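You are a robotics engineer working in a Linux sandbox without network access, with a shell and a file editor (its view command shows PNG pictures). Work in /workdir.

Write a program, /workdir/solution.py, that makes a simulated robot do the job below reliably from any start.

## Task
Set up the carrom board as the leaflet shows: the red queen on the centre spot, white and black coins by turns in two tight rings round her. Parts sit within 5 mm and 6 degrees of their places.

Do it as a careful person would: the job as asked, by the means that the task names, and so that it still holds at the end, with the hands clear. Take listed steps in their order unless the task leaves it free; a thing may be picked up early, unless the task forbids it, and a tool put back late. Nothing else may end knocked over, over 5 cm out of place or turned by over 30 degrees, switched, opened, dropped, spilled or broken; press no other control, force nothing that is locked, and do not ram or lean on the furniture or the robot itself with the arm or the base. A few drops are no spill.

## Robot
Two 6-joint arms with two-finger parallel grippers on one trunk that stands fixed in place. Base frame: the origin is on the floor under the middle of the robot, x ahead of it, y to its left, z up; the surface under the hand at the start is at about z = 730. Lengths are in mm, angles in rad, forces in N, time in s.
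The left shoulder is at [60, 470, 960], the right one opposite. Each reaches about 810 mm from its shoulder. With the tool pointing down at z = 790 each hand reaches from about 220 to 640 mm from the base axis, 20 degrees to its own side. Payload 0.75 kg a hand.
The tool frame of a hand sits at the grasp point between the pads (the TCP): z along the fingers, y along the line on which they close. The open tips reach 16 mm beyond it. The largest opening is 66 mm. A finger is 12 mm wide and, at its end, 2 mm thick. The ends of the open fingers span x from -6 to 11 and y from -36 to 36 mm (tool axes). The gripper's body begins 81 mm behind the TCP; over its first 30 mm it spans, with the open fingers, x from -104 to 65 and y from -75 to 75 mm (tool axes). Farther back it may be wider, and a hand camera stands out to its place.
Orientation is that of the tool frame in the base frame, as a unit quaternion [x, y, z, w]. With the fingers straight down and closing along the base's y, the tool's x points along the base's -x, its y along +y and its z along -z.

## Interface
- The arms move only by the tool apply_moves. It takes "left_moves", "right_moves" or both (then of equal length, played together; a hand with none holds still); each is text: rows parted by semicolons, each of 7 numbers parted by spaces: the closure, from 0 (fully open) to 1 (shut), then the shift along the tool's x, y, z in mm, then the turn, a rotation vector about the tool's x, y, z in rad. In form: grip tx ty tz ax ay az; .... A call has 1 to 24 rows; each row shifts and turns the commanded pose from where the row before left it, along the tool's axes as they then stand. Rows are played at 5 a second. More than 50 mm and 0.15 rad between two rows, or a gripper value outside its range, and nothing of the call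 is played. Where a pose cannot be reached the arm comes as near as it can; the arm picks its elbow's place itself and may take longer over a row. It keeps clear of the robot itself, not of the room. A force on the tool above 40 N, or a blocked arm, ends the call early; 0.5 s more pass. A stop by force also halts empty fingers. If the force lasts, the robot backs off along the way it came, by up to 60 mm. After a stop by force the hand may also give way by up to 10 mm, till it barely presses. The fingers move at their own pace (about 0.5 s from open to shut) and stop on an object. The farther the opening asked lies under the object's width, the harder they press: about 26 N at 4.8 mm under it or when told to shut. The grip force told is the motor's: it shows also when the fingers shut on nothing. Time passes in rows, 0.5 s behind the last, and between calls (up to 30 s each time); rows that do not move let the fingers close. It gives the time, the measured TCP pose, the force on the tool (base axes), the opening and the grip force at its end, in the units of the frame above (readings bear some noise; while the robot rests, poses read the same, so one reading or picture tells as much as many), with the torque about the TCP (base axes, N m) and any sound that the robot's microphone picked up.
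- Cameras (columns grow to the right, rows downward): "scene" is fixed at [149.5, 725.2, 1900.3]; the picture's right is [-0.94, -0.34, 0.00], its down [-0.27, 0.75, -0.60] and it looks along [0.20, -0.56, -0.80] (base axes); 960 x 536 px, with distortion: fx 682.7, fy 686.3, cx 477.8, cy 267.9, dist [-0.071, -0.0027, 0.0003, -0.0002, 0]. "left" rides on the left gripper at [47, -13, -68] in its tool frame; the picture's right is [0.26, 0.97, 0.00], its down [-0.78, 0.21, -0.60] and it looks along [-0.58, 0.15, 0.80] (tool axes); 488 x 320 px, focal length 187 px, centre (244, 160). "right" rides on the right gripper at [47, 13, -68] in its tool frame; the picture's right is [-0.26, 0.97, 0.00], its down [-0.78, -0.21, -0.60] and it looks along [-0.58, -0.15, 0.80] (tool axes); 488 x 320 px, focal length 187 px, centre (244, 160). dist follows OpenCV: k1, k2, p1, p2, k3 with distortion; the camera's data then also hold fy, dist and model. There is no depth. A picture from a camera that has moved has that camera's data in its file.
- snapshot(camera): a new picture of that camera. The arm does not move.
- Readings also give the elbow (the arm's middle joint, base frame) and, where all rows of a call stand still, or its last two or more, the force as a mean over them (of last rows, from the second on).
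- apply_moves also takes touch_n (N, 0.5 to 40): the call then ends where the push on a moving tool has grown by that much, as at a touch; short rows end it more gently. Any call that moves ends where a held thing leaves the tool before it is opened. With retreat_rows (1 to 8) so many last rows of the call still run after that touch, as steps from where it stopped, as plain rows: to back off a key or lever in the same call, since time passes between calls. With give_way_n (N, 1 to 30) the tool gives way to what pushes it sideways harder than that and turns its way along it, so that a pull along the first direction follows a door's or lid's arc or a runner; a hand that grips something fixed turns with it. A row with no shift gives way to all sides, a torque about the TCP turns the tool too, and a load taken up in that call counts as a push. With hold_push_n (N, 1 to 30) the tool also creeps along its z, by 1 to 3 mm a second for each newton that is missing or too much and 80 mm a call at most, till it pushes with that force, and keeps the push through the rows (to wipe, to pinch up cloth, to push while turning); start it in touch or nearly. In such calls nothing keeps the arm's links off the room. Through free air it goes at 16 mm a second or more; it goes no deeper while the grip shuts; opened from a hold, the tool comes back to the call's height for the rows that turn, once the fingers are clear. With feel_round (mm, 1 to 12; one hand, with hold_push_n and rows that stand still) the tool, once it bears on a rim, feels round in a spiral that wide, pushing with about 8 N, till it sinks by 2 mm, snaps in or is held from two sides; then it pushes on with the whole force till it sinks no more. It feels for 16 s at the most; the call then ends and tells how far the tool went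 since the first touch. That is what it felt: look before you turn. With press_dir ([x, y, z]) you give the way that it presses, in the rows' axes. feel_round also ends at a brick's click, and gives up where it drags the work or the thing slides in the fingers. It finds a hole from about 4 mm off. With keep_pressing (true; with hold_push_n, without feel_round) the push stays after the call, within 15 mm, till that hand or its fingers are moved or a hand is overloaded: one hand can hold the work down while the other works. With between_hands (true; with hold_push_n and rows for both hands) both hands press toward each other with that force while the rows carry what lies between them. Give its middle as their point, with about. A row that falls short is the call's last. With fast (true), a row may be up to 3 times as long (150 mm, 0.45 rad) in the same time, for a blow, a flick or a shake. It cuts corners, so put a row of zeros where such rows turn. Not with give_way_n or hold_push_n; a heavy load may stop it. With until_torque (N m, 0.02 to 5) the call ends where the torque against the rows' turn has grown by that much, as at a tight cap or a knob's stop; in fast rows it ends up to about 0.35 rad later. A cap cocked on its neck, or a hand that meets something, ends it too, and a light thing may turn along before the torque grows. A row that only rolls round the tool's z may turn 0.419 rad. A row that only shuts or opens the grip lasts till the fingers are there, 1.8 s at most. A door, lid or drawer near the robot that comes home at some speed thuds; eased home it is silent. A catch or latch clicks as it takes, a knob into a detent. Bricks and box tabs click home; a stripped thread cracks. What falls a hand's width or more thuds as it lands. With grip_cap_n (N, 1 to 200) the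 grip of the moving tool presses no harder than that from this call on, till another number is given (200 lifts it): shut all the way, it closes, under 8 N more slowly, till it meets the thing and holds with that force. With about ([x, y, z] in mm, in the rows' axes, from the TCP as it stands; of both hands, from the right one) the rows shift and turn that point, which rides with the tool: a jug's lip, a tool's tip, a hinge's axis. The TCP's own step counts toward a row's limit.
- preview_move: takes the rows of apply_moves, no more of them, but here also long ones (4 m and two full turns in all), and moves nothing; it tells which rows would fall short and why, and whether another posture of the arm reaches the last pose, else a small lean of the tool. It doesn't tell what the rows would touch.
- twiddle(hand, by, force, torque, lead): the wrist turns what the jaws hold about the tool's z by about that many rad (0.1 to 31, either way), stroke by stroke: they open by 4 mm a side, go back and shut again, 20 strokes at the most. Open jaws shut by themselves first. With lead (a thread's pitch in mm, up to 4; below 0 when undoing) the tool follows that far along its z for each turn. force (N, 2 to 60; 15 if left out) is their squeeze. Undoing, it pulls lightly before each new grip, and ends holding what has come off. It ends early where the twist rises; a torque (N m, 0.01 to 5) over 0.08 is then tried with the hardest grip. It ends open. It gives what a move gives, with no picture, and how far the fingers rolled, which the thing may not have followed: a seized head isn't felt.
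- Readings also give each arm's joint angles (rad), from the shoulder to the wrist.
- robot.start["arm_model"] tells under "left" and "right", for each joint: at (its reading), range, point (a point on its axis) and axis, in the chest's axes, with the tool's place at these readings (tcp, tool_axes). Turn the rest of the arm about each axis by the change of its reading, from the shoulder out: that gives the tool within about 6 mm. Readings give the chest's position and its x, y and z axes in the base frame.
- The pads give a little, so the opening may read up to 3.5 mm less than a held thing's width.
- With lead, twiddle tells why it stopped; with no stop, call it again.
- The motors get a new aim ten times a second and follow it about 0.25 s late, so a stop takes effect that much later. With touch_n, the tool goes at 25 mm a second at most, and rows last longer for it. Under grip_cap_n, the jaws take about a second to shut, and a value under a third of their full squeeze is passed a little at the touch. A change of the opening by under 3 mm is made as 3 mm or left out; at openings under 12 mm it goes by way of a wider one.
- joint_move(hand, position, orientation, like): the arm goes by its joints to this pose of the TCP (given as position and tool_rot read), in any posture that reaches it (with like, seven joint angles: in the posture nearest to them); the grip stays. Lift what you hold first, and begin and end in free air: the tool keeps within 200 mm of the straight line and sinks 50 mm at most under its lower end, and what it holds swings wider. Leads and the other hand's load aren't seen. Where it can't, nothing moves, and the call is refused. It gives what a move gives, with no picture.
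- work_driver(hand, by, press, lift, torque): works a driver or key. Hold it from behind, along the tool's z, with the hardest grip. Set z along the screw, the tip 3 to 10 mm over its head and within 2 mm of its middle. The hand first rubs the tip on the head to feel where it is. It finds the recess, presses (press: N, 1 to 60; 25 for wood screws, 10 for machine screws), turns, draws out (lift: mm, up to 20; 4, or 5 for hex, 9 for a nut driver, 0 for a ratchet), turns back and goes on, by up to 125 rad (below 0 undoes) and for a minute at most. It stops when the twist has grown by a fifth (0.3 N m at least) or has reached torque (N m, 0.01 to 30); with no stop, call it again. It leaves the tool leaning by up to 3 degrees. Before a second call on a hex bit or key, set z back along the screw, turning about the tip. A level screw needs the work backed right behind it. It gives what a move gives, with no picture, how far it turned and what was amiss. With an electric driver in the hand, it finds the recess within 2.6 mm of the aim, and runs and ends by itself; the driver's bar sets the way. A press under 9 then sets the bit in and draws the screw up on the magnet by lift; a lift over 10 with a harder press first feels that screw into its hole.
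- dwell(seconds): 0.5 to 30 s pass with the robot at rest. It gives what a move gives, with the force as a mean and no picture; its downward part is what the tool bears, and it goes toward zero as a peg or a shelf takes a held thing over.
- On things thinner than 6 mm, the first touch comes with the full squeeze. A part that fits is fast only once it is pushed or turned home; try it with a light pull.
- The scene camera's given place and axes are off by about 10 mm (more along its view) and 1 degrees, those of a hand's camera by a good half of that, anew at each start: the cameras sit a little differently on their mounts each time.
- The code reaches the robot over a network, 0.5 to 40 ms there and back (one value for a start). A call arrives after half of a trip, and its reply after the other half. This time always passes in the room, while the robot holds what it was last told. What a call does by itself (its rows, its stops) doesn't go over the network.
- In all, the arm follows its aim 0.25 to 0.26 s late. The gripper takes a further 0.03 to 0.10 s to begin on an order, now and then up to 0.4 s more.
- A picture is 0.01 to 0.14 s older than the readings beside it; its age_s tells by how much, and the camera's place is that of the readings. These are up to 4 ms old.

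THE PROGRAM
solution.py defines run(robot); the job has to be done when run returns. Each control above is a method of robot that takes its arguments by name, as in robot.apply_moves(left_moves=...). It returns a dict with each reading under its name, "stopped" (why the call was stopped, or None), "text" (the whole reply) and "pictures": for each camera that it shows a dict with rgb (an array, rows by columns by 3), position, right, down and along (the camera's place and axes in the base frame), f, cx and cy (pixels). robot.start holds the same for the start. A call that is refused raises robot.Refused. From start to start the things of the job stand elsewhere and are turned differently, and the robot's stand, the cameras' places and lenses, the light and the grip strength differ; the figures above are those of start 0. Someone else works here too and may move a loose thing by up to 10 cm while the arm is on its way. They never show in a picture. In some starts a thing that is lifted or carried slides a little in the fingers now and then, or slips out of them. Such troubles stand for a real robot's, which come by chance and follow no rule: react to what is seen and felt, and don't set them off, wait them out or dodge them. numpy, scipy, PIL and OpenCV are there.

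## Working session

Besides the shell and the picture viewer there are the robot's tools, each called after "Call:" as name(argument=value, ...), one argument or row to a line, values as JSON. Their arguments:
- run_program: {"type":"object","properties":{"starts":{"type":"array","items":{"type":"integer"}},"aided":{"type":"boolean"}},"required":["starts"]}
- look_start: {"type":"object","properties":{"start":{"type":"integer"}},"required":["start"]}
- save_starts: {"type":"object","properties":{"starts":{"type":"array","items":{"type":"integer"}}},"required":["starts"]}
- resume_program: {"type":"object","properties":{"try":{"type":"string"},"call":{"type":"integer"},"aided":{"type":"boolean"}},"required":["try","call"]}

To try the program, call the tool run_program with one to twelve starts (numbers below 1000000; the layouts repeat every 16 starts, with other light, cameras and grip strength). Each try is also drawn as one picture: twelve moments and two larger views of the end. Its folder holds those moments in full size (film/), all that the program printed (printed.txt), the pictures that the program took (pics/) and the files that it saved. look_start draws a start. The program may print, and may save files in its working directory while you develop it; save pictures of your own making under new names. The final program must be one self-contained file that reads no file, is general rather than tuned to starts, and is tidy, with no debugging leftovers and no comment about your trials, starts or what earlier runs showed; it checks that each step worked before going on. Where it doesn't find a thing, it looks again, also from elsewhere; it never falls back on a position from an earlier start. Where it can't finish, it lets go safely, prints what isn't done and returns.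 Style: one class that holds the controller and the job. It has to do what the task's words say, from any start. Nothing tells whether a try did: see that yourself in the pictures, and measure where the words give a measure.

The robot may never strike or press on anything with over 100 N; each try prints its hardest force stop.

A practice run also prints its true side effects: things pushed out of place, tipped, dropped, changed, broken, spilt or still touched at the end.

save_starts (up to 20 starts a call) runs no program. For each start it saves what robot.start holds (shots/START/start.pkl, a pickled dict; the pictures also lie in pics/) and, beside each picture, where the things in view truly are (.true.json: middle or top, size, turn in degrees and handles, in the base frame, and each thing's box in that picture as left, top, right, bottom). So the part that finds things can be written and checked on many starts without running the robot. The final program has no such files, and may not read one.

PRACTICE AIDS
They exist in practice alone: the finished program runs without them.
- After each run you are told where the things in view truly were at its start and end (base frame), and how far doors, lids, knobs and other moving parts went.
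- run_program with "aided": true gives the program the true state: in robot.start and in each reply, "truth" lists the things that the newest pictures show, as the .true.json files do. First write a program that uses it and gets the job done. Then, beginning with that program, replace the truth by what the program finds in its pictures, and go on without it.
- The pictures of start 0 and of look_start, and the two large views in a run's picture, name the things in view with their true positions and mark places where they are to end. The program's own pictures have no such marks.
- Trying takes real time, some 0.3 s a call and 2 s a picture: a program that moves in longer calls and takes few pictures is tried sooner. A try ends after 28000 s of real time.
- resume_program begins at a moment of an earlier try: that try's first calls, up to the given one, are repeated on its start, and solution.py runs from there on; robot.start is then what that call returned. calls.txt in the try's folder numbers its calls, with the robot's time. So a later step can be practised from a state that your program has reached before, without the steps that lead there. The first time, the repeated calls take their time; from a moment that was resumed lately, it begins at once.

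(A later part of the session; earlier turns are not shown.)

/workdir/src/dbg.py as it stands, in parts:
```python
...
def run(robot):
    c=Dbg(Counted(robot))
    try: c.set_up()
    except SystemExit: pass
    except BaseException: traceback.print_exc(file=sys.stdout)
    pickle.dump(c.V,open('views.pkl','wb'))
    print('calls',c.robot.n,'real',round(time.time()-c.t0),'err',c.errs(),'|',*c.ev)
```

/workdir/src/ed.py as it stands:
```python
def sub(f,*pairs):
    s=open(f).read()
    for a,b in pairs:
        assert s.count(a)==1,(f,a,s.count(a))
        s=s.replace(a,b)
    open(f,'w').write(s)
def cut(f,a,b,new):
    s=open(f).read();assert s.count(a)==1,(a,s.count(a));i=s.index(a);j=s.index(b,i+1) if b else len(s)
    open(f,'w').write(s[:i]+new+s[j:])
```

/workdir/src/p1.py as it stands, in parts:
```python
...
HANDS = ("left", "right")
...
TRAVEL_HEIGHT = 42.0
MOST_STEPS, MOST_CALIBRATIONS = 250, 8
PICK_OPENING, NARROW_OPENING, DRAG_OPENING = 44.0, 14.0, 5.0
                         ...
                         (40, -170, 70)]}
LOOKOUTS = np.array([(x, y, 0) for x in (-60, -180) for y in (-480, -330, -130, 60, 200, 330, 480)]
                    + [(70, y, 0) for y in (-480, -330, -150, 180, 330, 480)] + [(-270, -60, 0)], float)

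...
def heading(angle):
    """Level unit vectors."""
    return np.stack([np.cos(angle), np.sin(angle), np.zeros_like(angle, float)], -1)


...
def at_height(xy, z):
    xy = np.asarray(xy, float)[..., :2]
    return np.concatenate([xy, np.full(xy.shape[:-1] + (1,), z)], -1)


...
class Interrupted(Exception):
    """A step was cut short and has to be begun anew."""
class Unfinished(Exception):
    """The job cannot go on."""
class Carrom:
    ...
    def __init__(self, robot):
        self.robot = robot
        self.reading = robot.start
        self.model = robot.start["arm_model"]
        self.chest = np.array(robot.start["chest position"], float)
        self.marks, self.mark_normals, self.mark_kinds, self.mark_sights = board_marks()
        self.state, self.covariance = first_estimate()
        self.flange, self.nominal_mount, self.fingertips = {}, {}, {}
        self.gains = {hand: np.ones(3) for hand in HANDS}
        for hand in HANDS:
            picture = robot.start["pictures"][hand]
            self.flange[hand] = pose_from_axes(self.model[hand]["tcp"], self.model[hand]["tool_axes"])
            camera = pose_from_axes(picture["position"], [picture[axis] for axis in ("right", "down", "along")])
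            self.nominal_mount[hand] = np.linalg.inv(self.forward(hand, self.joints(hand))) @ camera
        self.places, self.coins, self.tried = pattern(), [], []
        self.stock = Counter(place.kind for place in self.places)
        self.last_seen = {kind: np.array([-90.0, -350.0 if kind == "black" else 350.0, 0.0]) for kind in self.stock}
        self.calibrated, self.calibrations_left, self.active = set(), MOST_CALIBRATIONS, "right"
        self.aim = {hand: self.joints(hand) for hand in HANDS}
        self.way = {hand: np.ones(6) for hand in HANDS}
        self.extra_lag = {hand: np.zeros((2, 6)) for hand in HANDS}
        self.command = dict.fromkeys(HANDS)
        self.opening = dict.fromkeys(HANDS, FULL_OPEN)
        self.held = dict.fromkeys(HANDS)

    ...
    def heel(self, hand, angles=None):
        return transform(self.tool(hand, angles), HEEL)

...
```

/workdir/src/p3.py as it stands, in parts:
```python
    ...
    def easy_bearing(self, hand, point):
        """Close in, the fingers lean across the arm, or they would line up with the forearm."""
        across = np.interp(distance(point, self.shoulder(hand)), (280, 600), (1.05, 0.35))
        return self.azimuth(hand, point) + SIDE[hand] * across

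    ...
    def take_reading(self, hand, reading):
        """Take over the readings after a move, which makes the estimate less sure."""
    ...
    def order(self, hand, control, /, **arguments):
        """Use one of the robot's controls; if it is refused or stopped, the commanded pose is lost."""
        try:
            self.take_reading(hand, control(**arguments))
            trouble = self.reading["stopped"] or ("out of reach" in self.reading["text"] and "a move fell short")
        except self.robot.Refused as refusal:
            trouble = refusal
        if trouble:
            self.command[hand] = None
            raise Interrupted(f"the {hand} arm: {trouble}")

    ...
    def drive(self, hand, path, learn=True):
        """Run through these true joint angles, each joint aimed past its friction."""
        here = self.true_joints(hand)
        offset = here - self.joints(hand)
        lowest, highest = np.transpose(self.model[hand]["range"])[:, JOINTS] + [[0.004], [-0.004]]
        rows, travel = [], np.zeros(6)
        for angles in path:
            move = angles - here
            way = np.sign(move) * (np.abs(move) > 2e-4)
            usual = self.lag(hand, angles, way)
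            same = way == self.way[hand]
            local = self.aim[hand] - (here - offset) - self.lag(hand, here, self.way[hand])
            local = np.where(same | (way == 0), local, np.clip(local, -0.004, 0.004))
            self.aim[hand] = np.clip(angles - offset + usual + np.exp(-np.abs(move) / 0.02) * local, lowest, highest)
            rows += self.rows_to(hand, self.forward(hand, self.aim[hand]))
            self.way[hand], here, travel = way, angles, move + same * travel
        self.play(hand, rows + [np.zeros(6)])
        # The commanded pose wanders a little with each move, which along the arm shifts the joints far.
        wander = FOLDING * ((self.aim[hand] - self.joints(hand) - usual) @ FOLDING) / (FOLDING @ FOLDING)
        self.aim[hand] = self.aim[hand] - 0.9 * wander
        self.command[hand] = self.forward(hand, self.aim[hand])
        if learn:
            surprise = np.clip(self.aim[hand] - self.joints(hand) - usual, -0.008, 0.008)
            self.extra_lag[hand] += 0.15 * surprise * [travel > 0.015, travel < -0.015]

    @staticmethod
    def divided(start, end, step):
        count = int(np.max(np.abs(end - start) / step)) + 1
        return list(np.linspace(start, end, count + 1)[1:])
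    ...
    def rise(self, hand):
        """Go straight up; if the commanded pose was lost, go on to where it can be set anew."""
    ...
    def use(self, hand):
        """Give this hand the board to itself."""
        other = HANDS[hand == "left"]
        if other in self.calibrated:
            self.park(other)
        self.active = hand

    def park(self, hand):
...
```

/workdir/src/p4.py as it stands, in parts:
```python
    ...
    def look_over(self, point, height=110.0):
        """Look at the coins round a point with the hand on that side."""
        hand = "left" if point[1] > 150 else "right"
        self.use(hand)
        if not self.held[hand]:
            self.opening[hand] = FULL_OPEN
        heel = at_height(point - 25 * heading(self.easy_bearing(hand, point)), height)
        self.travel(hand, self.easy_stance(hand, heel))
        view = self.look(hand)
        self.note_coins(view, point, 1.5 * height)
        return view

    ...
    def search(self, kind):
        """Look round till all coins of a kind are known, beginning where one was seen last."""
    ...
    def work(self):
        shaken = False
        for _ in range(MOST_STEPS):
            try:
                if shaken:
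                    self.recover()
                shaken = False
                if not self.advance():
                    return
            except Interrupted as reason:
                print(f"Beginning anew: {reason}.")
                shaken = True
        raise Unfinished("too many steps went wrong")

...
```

View /workdir/runs/032_start137/film.png

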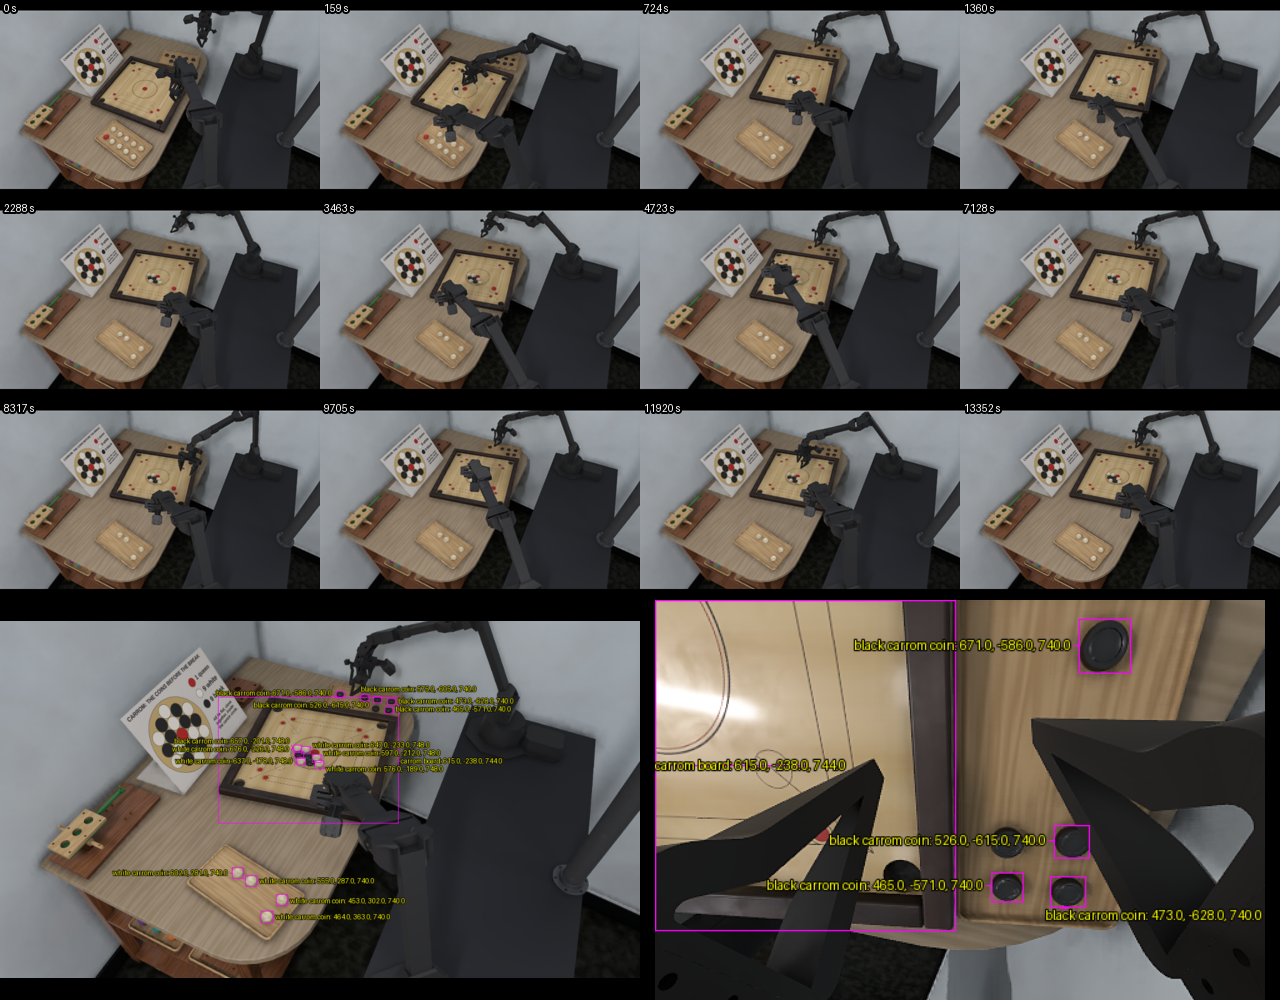

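```bash
cd /workdir; grep -m3 "Beginning" runs/032_start137/printed.txt | cut -c1-420; grep -l STOP runs/*/log.txt | wc -l; for f in $(grep -l STOP runs/0[12]*/log.txt runs/03*/log.txt| tail -14); do echo $f; python3 - $f <<'E'
import sys,re
L=open(sys.argv[1]).read().split('\n')
k=0
for i,l in enumerate(L):
    if ' STOP ' in l and k<2:
        k+=1
        o='l' if 'right arm' in l else 'r'
        print('  ',re.sub(' +',' ',l)[:100])
        for m in L[i:]:
            if ' drive '+o in m: print('     ',re.sub(' +',' ',m)[:150]);break
E
done
```

```text
Beginning anew: the right arm: stopped in row 15 (right hand): the held thing left the tool; the commanded pose is now the measured one.
Beginning anew: the left arm: stopped in row 1 (left hand): the force on the tool passed its limit at 40 N (the readings are from after the stop); the commanded pose is now the measured one.
Beginning anew: the board is not where it was.
15
runs/010_start1/log.txt
   336 STOP the left arm stopped: stopped in row 10 (left hand): the held thing left the tool; the comm
      372 drive r 17 goal [-111.1 106.5 30. ] err [-3.2 -0.6 -7.3] dq [ 732 616 -895 -228 199 674] eq [ 1 10 6 11 -6 -4] lag [ 2 -17 -20 -7 10 9]
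   901 STOP the left arm stopped: stopped in row 3 (left hand): the held thing left the tool; the comma
      907 drive r 14 goal [-142.6 -484.5 22.2] err [-2.3 -1.1 -2.1] dq [-644 33 306 356 -272 -608] eq [ 5 2 3 -31 -14 32] lag [ -3 -19 2 45 9 -42]
runs/010_start2/log.txt
   147 STOP the right arm stopped: stopped in row 3 (right hand): the held thing left the tool; the com
      265 drive l 7 goal [-41.9 344.7 20.4] err [ 0.9 -0. -2.8] dq [ -85 355 -332 74 96 -302] eq [-1 8 -5 2 -2 -4] lag [ 4 -15 -10 4 5 -2]
   624 STOP the right arm stopped: stopped in row 1 (right hand): the force on the tool passed its limi
      730 drive l 17 goal [-135.1 400.8 17.9] err [ 2.9 -1.3 1.7] dq [-120 142 108 161 -7 -940] eq [ 0 -2 -5 1 -3 0] lag [ 3 -21 16 8 -11 -12]
runs/010_start6/log.txt
   165 STOP the right arm stopped: stopped in row 15 (right hand): the held thing left the tool; the co
      238 drive l 8 goal [-49.3 402.8 18.1] err [-0.3 -0.9 1.3] dq [-100 227 -60 -70 -256 359] eq [ 2 -3 -1 -4 4 7] lag [ 0 -4 -14 9 -7 -11]
   337 STOP the right arm stopped: stopped in row 6 (right hand): the held thing left the tool; the com
      343 drive l 7 goal [-94.1 341.3 19.8] err [ 0.4 -1.1 -3.7] dq [ 33 169 17 1 -267 203] eq [ 4 12 -8 -11 0 11] lag [ -1 -22 2 17 -7 -19]
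runs/014_start9/log.txt
   88 STOP the right arm: stopped in row 21 (right hand): the force on the tool passed its limit at 4 [
      182 drive l 20 goal [-27.5 127.1 30. ] err [-30.5 75.7 23.5] dq [ 373 637 -888 -586 -61 1259] lag [ 132 331 -578 -352 220 519]
   90 STOP the right arm: it found no way there; nothing moved [-102.8 -55.8 104.8]
      182 drive l 20 goal [-27.5 127.1 30. ] err [-30.5 75.7 23.5] dq [ 373 637 -888 -586 -61 1259] lag [ 132 331 -578 -352 220 519]
runs/018_start4/log.txt
   212 STOP the left arm: stopped in row 9 (left hand): the held thing left the tool; the commanded po 
      218 drive r 11 goal [-13.3 -21.1 90. ] err [-1.9 -1.1 -8.4] dq [ 455 425 -734 -215 197 601] lag [ 2 -22 -6 -3 -6 -3]
runs/020_start12/log.txt
   284 STOP the left arm: stopped in row 11 (left hand): the held thing left the tool; the commanded p 
      290 drive r 11 goal [-12.4 -21.7 90. ] err [ 0.6 -1.8 -3.2] dq [ 443 427 -763 -223 208 640] lag [ 5 -12 -2 4 -7 -1]
runs/020_start13/log.txt
   855 STOP the left arm: stopped in row 1 (left hand): the force on the tool passed its limit at 41 N 
      860 drive r 11 goal [-13.2 -21.2 90. ] err [ -2.5 1.3 -10.6] dq [ 450 423 -738 -219 202 615] lag [ 2 -26 -11 -8 6 5]
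   910 STOP the left arm: stopped in row 24 (left hand): the held thing left the tool; the commanded p 
      913 drive r 16 goal [-123.8 107.7 110. ] err [ -3.4 -0.3 -12.3] dq [ 745 438 -859 -245 290 678] lag [ 6 -32 -15 -24 8 11]
runs/021_start15/log.txt
   514 STOP the right arm: stopped in row 1 (right hand): the force on the tool passed its limit at 40 
      534 drive l 3 goal [-110. 350. 90.] err [-0.2 2. -0.7] dq [-160 -106 188 55 -35 -200] lag [ 0 -44 12 12 -15 -2]
runs/021_start2/log.txt
   389 STOP the left arm: stopped in row 20 (left hand): the held thing left the tool; the commanded p 
      395 drive r 9 goal [-13.2 -21.3 90. ] err [-1.9 -0. -6.7] dq [ 506 346 -585 -186 132 534] lag [ 4 -17 -18 -9 11 5]
   653 STOP the right arm: stopped in row 9 (right hand): the held thing left the tool; the commanded [
runs/021_start22/log.txt
   457 STOP the left arm: stopped in row 11 (left hand): the held thing left the tool; the commanded p 
      461 drive r 12 goal [-13.1 -21.3 90. ] err [-2.4 0. -9.5] dq [ 399 507 -920 -195 333 541] lag [ 2 -22 -19 -7 11 2]
runs/022_start38/log.txt
   555 STOP the left arm: a move fell short [-133.4 93.6 9.3]
      558 drive r 13 goal [-141.7 70. 110. ] err [ 0.8 0.7 1.2] dq [ 640 343 -674 -167 264 459] lag [ 6 -17 8 0 -13 7]
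runs/024_start56/log.txt
   266 STOP the left arm: stopped in row 20 (left hand): the held thing left the tool; the commanded p 
      269 drive r 13 goal [-149.8 86.9 110. ] err [-1.9 0.3 -6. ] dq [ 728 224 -450 -128 173 350] lag [ 3 -17 -13 -12 0 3]
runs/030_start136/log.txt
   542 STOP the right arm: stopped in row 6 (right hand): the held thing left the tool; the commanded [
      572 drive l 12 goal [-190.7 436.4 20.1] err [-2.6 2. -5.1] dq [-128 -96 520 372 -348 -690] lag [ 3 -17 -2 12 -4 -7]
runs/032_start137/log.txt
   349 STOP the right arm: stopped in row 15 (right hand): the held thing left the tool; the commanded 
      388 drive l 10 goal [ 17.1 420.9 14.1] err [ -4.2 2.8 -10.2] dq [-163 459 -590 -108 132 332] lag [ 2 -20 -22 7 8 -3]
   403 STOP the left arm: stopped in row 1 (left hand): the force on the tool passed its limit at 40 N 
      406 drive r 15 goal [-144.5 96.6 110. ] err [-2.9 -0.6 -7.8] dq [ 639 427 -850 -126 386 336] lag [ 3 -18 -20 -10 6 4]
```

```bash
cd /workdir; for r in 032_start153 032_start163 032_start56 032_start57 030_start136 030_start197; do grep -m2 " drive l" runs/$r/log.txt | sed -E 's/ +/ /g' | cut -c1-150;  grep -m1 " drive r" runs/$r/log.txt | sed -E 's/ +/ /g' | cut -c1-150; done; cd src; python3 t42.py 032_start153 032_start163 032_start5 | head -30
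```

```text
28 drive l 20 goal [-111.2 111. 69.9] err [-1.9 2.3 -3.4] dq [ 689 1047 -1359 -138 44 710] lag [ 3 -7 -18 -2 0 9]
35 drive l 2 goal [-71.2 120.9 59.9] err [ 0.6 -2.3 -0.3] dq [ -66 37 -14 85 -129 -62] lag [ -5 -8 -11 8 -2 -6]
3 drive r 8 goal [-80. -90. 166.] err [ 0.9 -0.8 1.6] dq [ 403 265 -252 220 -254 113] lag [ 4 -2 -13 10 -8 -2]
28 drive l 16 goal [-110. 110. 70.] err [ 1.2 1.2 -2.5] dq [ 816 757 -817 -166 -111 668] lag [ 3 -9 -13 4 6 -1]
35 drive l 2 goal [-70. 120. 60.] err [ 0.1 -0.1 -0.3] dq [ -59 75 -111 -7 32 38] lag [ -2 -6 -13 0 5 -1]
3 drive r 8 goal [-80. -90. 166.] err [ 0. -0.6 0.6] dq [ 407 265 -254 218 -254 116] lag [ 5 -3 -14 1 -7 3]
28 drive l 21 goal [-111.3 111.4 69.8] err [-0.2 1.7 -2.2] dq [ 783 1059 -1359 -99 -29 679] lag [ 3 -7 -15 -2 3 2]
35 drive l 2 goal [-71. 120.9 59.9] err [-1.1 2.4 -5.3] dq [ -66 37 -4 93 -126 -79] lag [ -1 -9 -11 5 -8 -9]
3 drive r 8 goal [-80. -90. 166.] err [ 1.5 -1.3 2.2] dq [ 405 273 -257 215 -254 112] lag [ 8 -1 -13 6 -12 1]
28 drive l 20 goal [-111.1 111. 69.9] err [-1.5 1.8 -2.8] dq [ 687 1052 -1364 -137 40 710] lag [ 2 -7 -17 2 1 -2]
35 drive l 2 goal [-71.3 121. 59.9] err [ 0.4 0.6 -2.6] dq [ -67 38 -19 89 -133 -70] lag [ -2 -10 -15 6 -3 -1]
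3 drive r 8 goal [-80. -90. 166.] err [-1.8 0.1 0.1] dq [ 403 265 -256 219 -252 107] lag [ 1 -3 -14 5 -6 -6]
28 drive l 22 goal [-110.9 110.9 69.9] err [-0. 2.1 -2.9] dq [ 777 1063 -1363 -92 -32 673] lag [ 4 -12 -4 3 -10 -3]
35 drive l 2 goal [-70.7 120.7 60. ] err [-2.5 2.3 -4.5] dq [ -65 28 6 91 -134 -78] lag [ -2 -11 -7 6 -15 -7]
3 drive r 8 goal [-80. -90. 166.] err [ 0.6 -1.3 2.1] dq [ 407 296 -257 212 -251 117] lag [ 8 -2 -10 0 -12 4]
28 drive l 16 goal [-110. 110. 70.] err [-0.7 0.8 -0.9] dq [ 804 744 -791 -156 -120 649] lag [ 1 -4 -18 3 6 0]
35 drive l 2 goal [-70. 120. 60.] err [-0.7 1.3 -2. ] dq [ -59 75 -114 -17 27 54] lag [ -2 -6 -16 0 2 1]
3 drive r 8 goal [-80. -90. 166.] err [-0.9 -0.1 0.1] dq [ 407 265 -257 216 -248 114] lag [ 1 -2 -16 8 -3 1]Traceback (most recent call last):
  File "/workdir/src/t42.py", line 18, in <module>
    for name,sel in(('down to 11',(A[:,3]>10)&(A[:,1]>3)&(A[:,1]<12)&(A[:,-1]<220)),('push',(A[:,3]>3)&(A[:,1]<.5)&(A[:,4]<0)&(A[:,-2]>0)),('behind',(A[:,4]>0)&(A[:,1]>1)&(A[:,1]<2)&(A[:,-2]>0)),('withdraw',(A[:,3]<-15)&(A[:,1]>10))):
                                   ~^^^^^
IndexError: too many indices for array: array is 1-dimensional, but 2 were indexed
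```

```bash
cd /workdir; ls shots | wc -l; python3 - <<'E'
import cv2,numpy as np,glob
ims=[]
for s in range(112,128):
    f=glob.glob(f'shots/{s}/pics/*scene.png')[0]
    im=cv2.resize(cv2.imread(f),(480,268));cv2.putText(im,str(s%16),(5,25),0,0.8,(0,255,255),2);ims.append(im)
cv2.imwrite('tmp/a.png',np.vstack([np.hstack(ims[i:i+4]) for i in range(0,16,4)]))
E
```

```text
116
```

View /workdir/tmp/a.png

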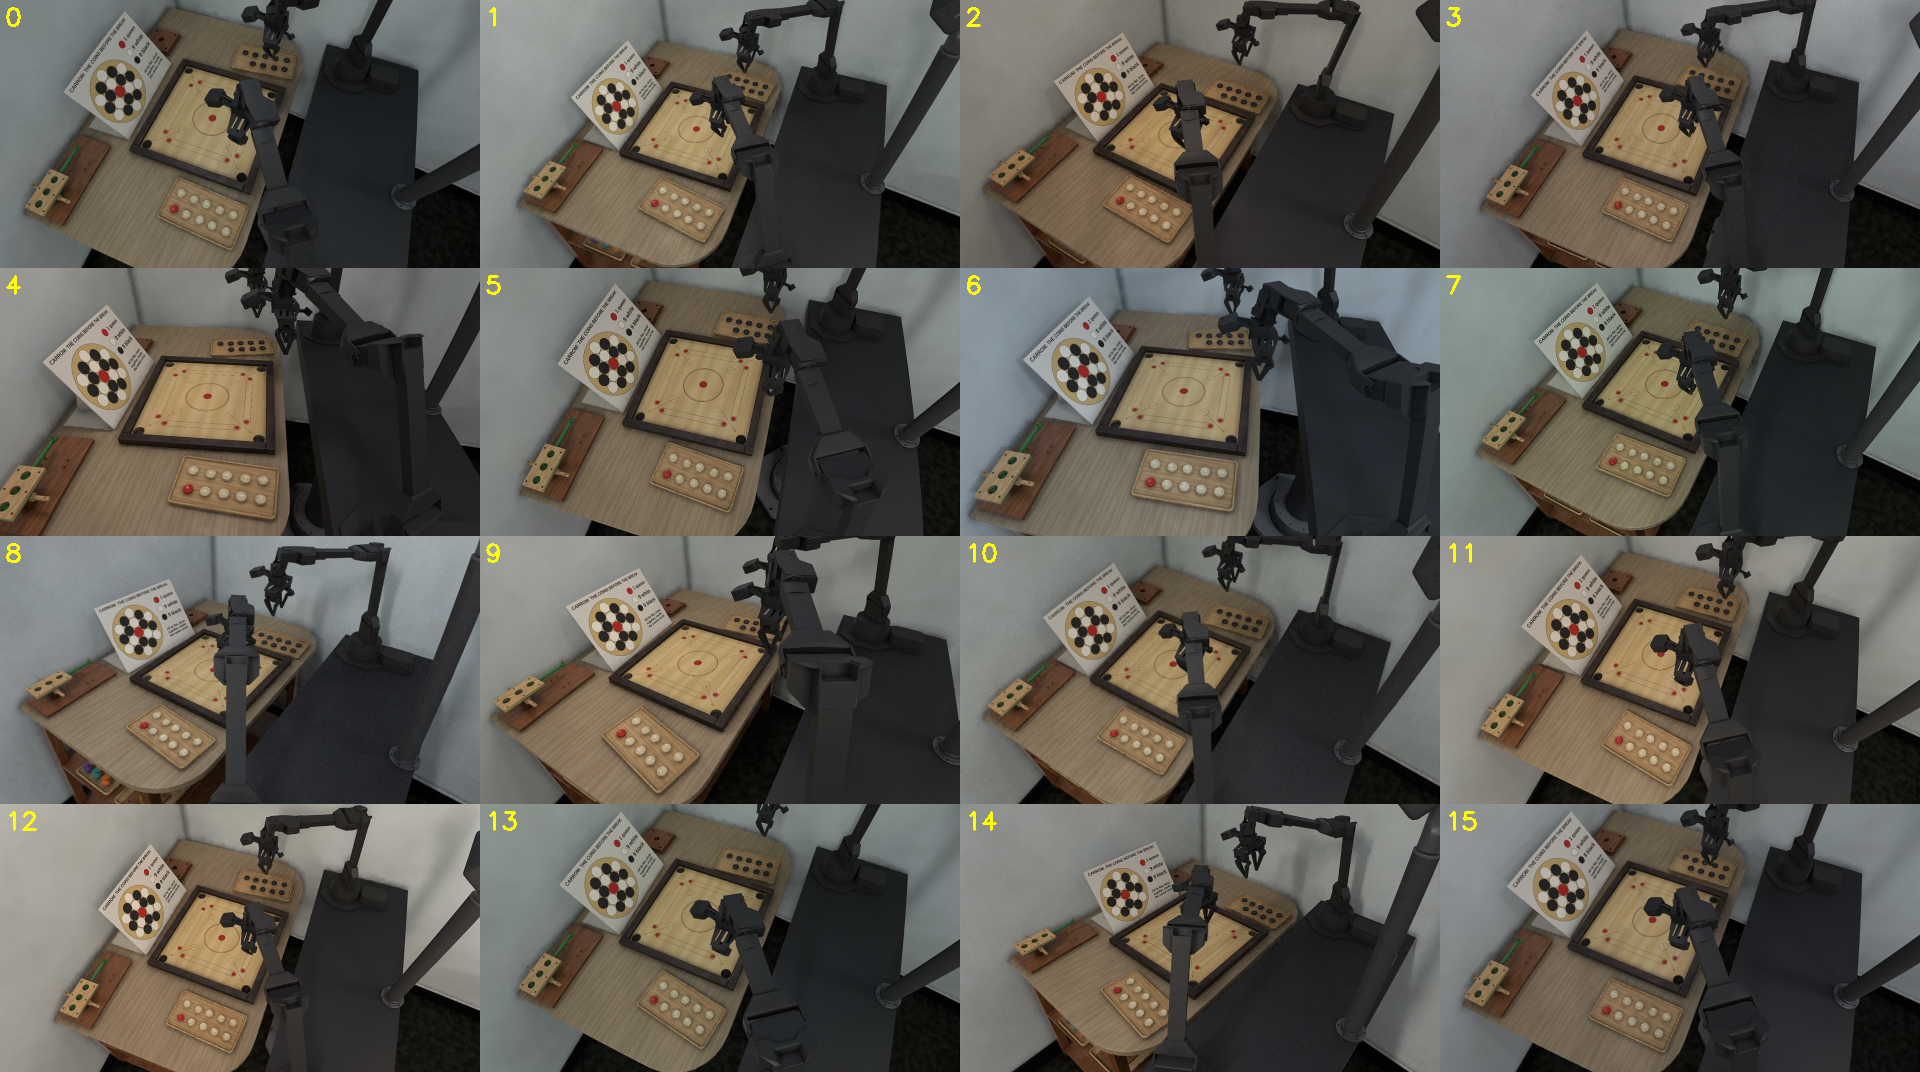

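```bash
cd /workdir/src; cat t42.py | head -24; python3 t42.py 032 2>&1 | tail -14; python3 - <<'E'
import glob,re,numpy as np
for pre in('024','030','032'):
    Z=[];low=[]
    for f in glob.glob(f'/workdir/runs/{pre}_*/log.txt'):
        for l in open(f):
            if ' STOP ' in l: break
            m=re.search(r'^(\d+) +drive (.) (\d+) goal \[(.*?)\] err \[(.*?)\]',l)
            if m:
                g=np.array(m[4].split(),float);e=np.array(m[5].split(),float);Z.append(e[2])
                if e[2]<-7: low.append((f[-16:-8],m[1],m[2],g[2],e[2]))
    print(pre,len(Z),np.percentile(Z,[0,.1,1,50,99]).round(1),len(low),low[:14])
E
```

```text
exec(open('/workdir/src/pic.py').read().split("if __name__")[0])
import re
np.set_printoptions(precision=2,suppress=True,linewidth=200,sign=' ')
A=[]
for run in sorted(os.listdir('/workdir/runs')):
    if run[:3] not in sys.argv[1:]: continue
    V=views(run);prev=None;q=None;ph=''
    for l in open(f'/workdir/runs/{run}/log.txt'):
        n=int(l.split()[0])
        if n in V and V[n]['hand']=='right': q=V[n]['q'];ph=V[n]['phase']
        m=re.match(r'(\d+) +drive r (\d+) goal \[(.*?)\] err \[(.*?)\] dq \[(.*?)\] lag \[(.*?)\]',l)
        if not m: continue
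        g,e,dq,lag=[np.array(m[k].split(),float) for k in(3,4,5,6)]
        if prev is not None and q is not None and dq[2]==0 and dq[3]==0 and abs(dq[4])>40: A.append((q[2],g[2],e[2],dq[1],dq[4],*prev[[1,2,4]],*lag[[1,2,4]],ph=='lay',abs(g[:2]).max()))
        prev=lag
A=np.array(A)
for lo,hi in((.5,.9),(.9,1.2),(1.2,1.6)):
    for name,sel in(('down to 11',(A[:,3]>10)&(A[:,1]>3)&(A[:,1]<12)&(A[:,-1]<220)),('push',(A[:,3]>3)&(A[:,1]<.5)&(A[:,4]<0)&(A[:,-2]>0)),('behind',(A[:,4]>0)&(A[:,1]>1)&(A[:,1]<2)&(A[:,-2]>0)),('withdraw',(A[:,3]<-15)&(A[:,1]>10))):
        B=A[sel&(A[:,0]>lo)&(A[:,0]<=hi)]
        if len(B)<10: continue
        X=np.c_[np.ones(len(B)),B[:,6]+10];w=np.linalg.lstsq(X,B[:,2],rcond=None)[0]
        print(lo,hi,'%-10s'%name,len(B),'z err mean %.1f sd %.2f'%(B[:,2].mean(),B[:,2].std()),'slope/10mrad %.2f'%(10*w[1]),'resid sd %.2f'%(B[:,2]-X@w).std(),'| prev elbow sd %.1f step sd %.1f'%(B[:,6].std(),(B[:,9]-B[:,6]).std()))
0.5 0.9 down to 11 24 z err mean -0.9 sd 1.83 slope/10mrad 1.42 resid sd 1.81 | prev elbow sd 1.5 step sd 1.8
0.5 0.9 push       146 z err mean 0.0 sd 1.61 slope/10mrad 0.54 resid sd 1.60 | prev elbow sd 4.2 step sd 4.4
0.5 0.9 behind     47 z err mean 0.6 sd 1.74 slope/10mrad -0.54 resid sd 1.74 | prev elbow sd 1.7 step sd 2.0
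0.5 0.9 withdraw   72 z err mean -0.7 sd 1.80 slope/10mrad -2.04 resid sd 1.75 | prev elbow sd 2.0 step sd 2.5
0.9 1.2 push       31 z err mean -0.7 sd 1.03 slope/10mrad 0.08 resid sd 1.03 | prev elbow sd 4.6 step sd 4.6
0.9 1.2 behind     18 z err mean 0.5 sd 1.01 slope/10mrad -1.50 resid sd 0.99 | prev elbow sd 1.3 step sd 1.9
0.9 1.2 withdraw   18 z err mean -0.7 sd 1.66 slope/10mrad 0.44 resid sd 1.66 | prev elbow sd 1.0 step sd 1.7
1.2 1.6 down to 11 21 z err mean -0.9 sd 1.20 slope/10mrad -0.44 resid sd 1.19 | prev elbow sd 2.2 step sd 2.2
1.2 1.6 push       36 z err mean -0.8 sd 1.23 slope/10mrad 0.51 resid sd 1.20 | prev elbow sd 5.5 step sd 5.0
1.2 1.6 behind     19 z err mean 0.0 sd 1.37 slope/10mrad 0.26 resid sd 1.37 | prev elbow sd 2.1 step sd 2.0
1.2 1.6 withdraw   49 z err mean -0.6 sd 1.30 slope/10mrad 0.39 resid sd 1.30 | prev elbow sd 1.4 step sd 1.5
024 2452 [-12.8  -6.5  -3.9   0.    3.6] 2 [('_start45', '100', 'r', np.float64(30.8), np.float64(-9.4)), ('_start54', '230', 'r', np.float64(27.3), np.float64(-12.8))]
030 2800 [-8.7 -8.2 -5.   0.   4.7] 8 [('start153', '257', 'r', np.float64(89.9), np.float64(-7.4)), ('start153', '793', 'l', np.float64(36.1), np.float64(-8.7)), ('start153', '846', 'r', np.float64(27.8), np.float64(-8.4)), ('start153', '885', 'l', np.float64(35.7), np.float64(-7.1)), ('_start57', '191', 'r', np.float64(27.7), np.float64(-8.1)), ('_start57', '350', 'l', np.float64(35.6), np.float64(-8.6)), ('_start57', '425', 'r', np.float64(27.7), np.float64(-7.2)), ('_start57', '574', 'r', np.float64(28.9), np.float64(-7.8))]
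032 1713 [-6.  -5.3 -3.9  0.   4.1] 0 []
```

```bash
cd /workdir/src; for i in 1 2 3 4; do cp p$i.py old/p${i}_032.py; done; python3 - <<'E'
from ed import sub
sub('p1.py',("MOST_STEPS, MOST_CALIBRATIONS = 250, 8","MOST_SAG = 9.0                       # under a move's goal, beyond which the commanded pose counts as lost\nMOST_STEPS, MOST_CALIBRATIONS, MOST_KNOCKS = 200, 8, 6"),
("""        self.aim = {hand""","""        self.knocks = 0
        self.aim = {hand"""),
("""LOOKOUTS = np.array([(x, y, 0) for x in (-60, -180) for y in (-480, -330, -130, 60, 200, 330, 480)]
                    + [(70, y, 0) for y in (-480, -330, -150, 180, 330, 480)] + [(-270, -60, 0)], float)""",
"""WIDEST_LOOK = 460                    # to either side of the centre spot
LOOKOUTS = np.array([(x, y, 0) for x in (-60, -180) for y in (-WIDEST_LOOK, -320, -130, 60, 200, 330, WIDEST_LOOK)]
                    + [(70, y, 0) for y in (-WIDEST_LOOK, -320, -150, 180, 330, WIDEST_LOOK)] + [(-270, -60, 0)], float)"""))
sub('p3.py',('''        """Use one of the robot's controls; if it is refused or stopped, the commanded pose is lost."""
        try:
            self.take_reading(hand, control(**arguments))
            trouble = self.reading["stopped"] or ("out of reach" in self.reading["text"] and "a move fell short")
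''','''        """Use one of the robot's controls; if it is refused or stopped, both hands' commanded poses are lost."""
        try:
            self.take_reading(hand, control(**arguments))
            stop = self.reading["stopped"]
            self.knocks += bool(stop) and "held thing" not in stop
            trouble = stop or ("out of reach" in self.reading["text"] and "a move fell short")
'''),
('''            self.command[hand] = None
            raise Interrupted(f"the {hand} arm: {trouble}")''','''            self.command = dict.fromkeys(HANDS)
            raise Interrupted(f"the {hand} arm: {trouble}")'''),
('''[travel > 0.015, travel < -0.015]
''','''[travel > 0.015, travel < -0.015]
            if self.heel(hand)[2] < self.heel(hand, path[-1])[2] - MOST_SAG:
                self.command[hand] = None
                raise Interrupted(f"the {hand} hand hangs lower than it was told")
'''),
('''        other = HANDS[hand == "left"]
        if other in self.calibrated:''','''        other = HANDS[hand == "left"]
        for self.active in (other, hand):
            if self.command[self.active] is None:
                self.rise(self.active)
        if other in self.calibrated:'''))
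sub('p4.py',('''        heel = at_height(point - 25 * heading(self.easy_bearing(hand, point)), height)
''','''        heel = at_height(point - 25 * heading(self.easy_bearing(hand, point)), height)
        heel[1] = np.clip(heel[1], -WIDEST_LOOK, WIDEST_LOOK)
'''),
('''        for _ in range(MOST_STEPS):
            try:''','''        for _ in range(MOST_STEPS):
            if self.knocks > MOST_KNOCKS:
                raise Unfinished("the arms keep running into something")
            try:'''))
sub('dbg.py',("'|',*c.ev)","'|',*c.ev[:14],len(c.ev))"))
E
cat mk.sh; cat x_drop2.py; cat x_move.py
```

```text
#!/bin/bash
# mk.sh [limit|final]
cd /workdir/src
if [ "$1" = final ]; then cat p1.py p2.py p3.py p4.py > ../solution.py
else (cat p1.py p2.py p3.py p4.py dbg.py; echo "LIMIT=${1:-99999}") > ../solution.py; fi
python3 -m py_compile ../solution.py && echo built

class Exp(Dbg):
    def set_up(s):
        s.prepare()
        for k in ('black','white','red'):
            if s.count(k)<s.stock[k]: s.search(k)
        rng=np.random.default_rng(int(abs(s.state[BASE,3])*1000))
        spots=[]
        for hand,kind in (('left','white'),('right','black')):
            sg=-SIDE[hand]
            C=[c for c in s.coins if c.kind==kind]
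            near=sorted(C,key=lambda c:abs(c.at[1]))[:5];near.sort(key=lambda c:c.at[0])
            far=sorted(C,key=lambda c:-abs(c.at[1]))[:4]
            P=[(-140,sg*rng.uniform(210,218)),(-70,sg*rng.uniform(251,258)),(0,sg*rng.uniform(208,216)),(near[1].at[0],near[1].at[1]-sg*rng.uniform(22,34)),tuple(far[0].at[:2]+19*heading(rng.uniform(0,7))[:2]),(-170,sg*rng.uniform(250,256))]
            todo=list(near)+[c for c in s.coins if c.kind=='red']*(hand=='left')+[far[1]]
            order=[1,0,2,3,4,5]
            for p,c in zip(P,[todo[i] for i in order]):
                try:
                    s.pick(hand,c,s.plan_grip(hand,c)[0])
                    st=s.easy_stance(hand,np.array([*p,26.0]));st[:3]-=GRIP_OFFSET*heading(st[3])
                    s.travel(hand,st);s.look(hand);s.nudge(hand,st[:3]);s.set_opening(hand,PICK_OPENING);s.held[hand]=None
                    s.withdraw(hand,0,30);spots.append(np.array([*p,0.0]))
                except Interrupted as e: print(e);s.get_clear(hand)
        for h in HANDS: s.park(h)
        s.coins=[c for c in s.coins if False]
        s.L('DROPPED');print('dropped at call',s.robot.n)
        s.last_seen={kind: np.array([-90.0, -350.0 if kind == "black" else 350.0, 0.0]) for kind in s.stock}
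        s.tried=[]
        super().set_up()
Dbg=Exp

class Exp(Dbg):
    count_carry=0
    def shove(s):
        rng=np.random.default_rng(s.robot.n)
        old=s.base();size=[8,25,60,90][s.count_carry%4];a=rng.uniform(0,7)
        move=shifted(np.eye(4),np.r_[0,0,rng.uniform(-1,1)*size/500,size*heading(a)])
        s.state[BASE]=step_between(np.eye(4),move@old)
        for c in s.coins:
            if off_centre(c.at)>FRAME_OUTER: c.at=transform(move,c.at)
        s.L('SHOVE',size);s.ev.append('SHOVE%d:%d'%(s.robot.n,size))
    def pick(s,h,coin,st):
        if off_centre(coin.at)>FRAME_OUTER:
            s.n_off=getattr(s,'n_off',0)+1
        super().pick(h,coin,st)
        if off_centre(coin.at)>FRAME_OUTER and s.n_off in (3,6,9,12):
            s.shove();s.count_carry+=1
Dbg=Exp
```

```bash
cd /workdir/src; python3 - <<'E'
from ed import sub
sub('p3.py',('''        for self.active in (other, hand):
            if self.command[self.active] is None:
                self.rise(self.active)
''','''        for lost in (other, hand):
            if self.command[lost] is None:
                self.active = lost
                self.rise(lost)
'''))
E
./mk.sh 2500
```

```text
built
```

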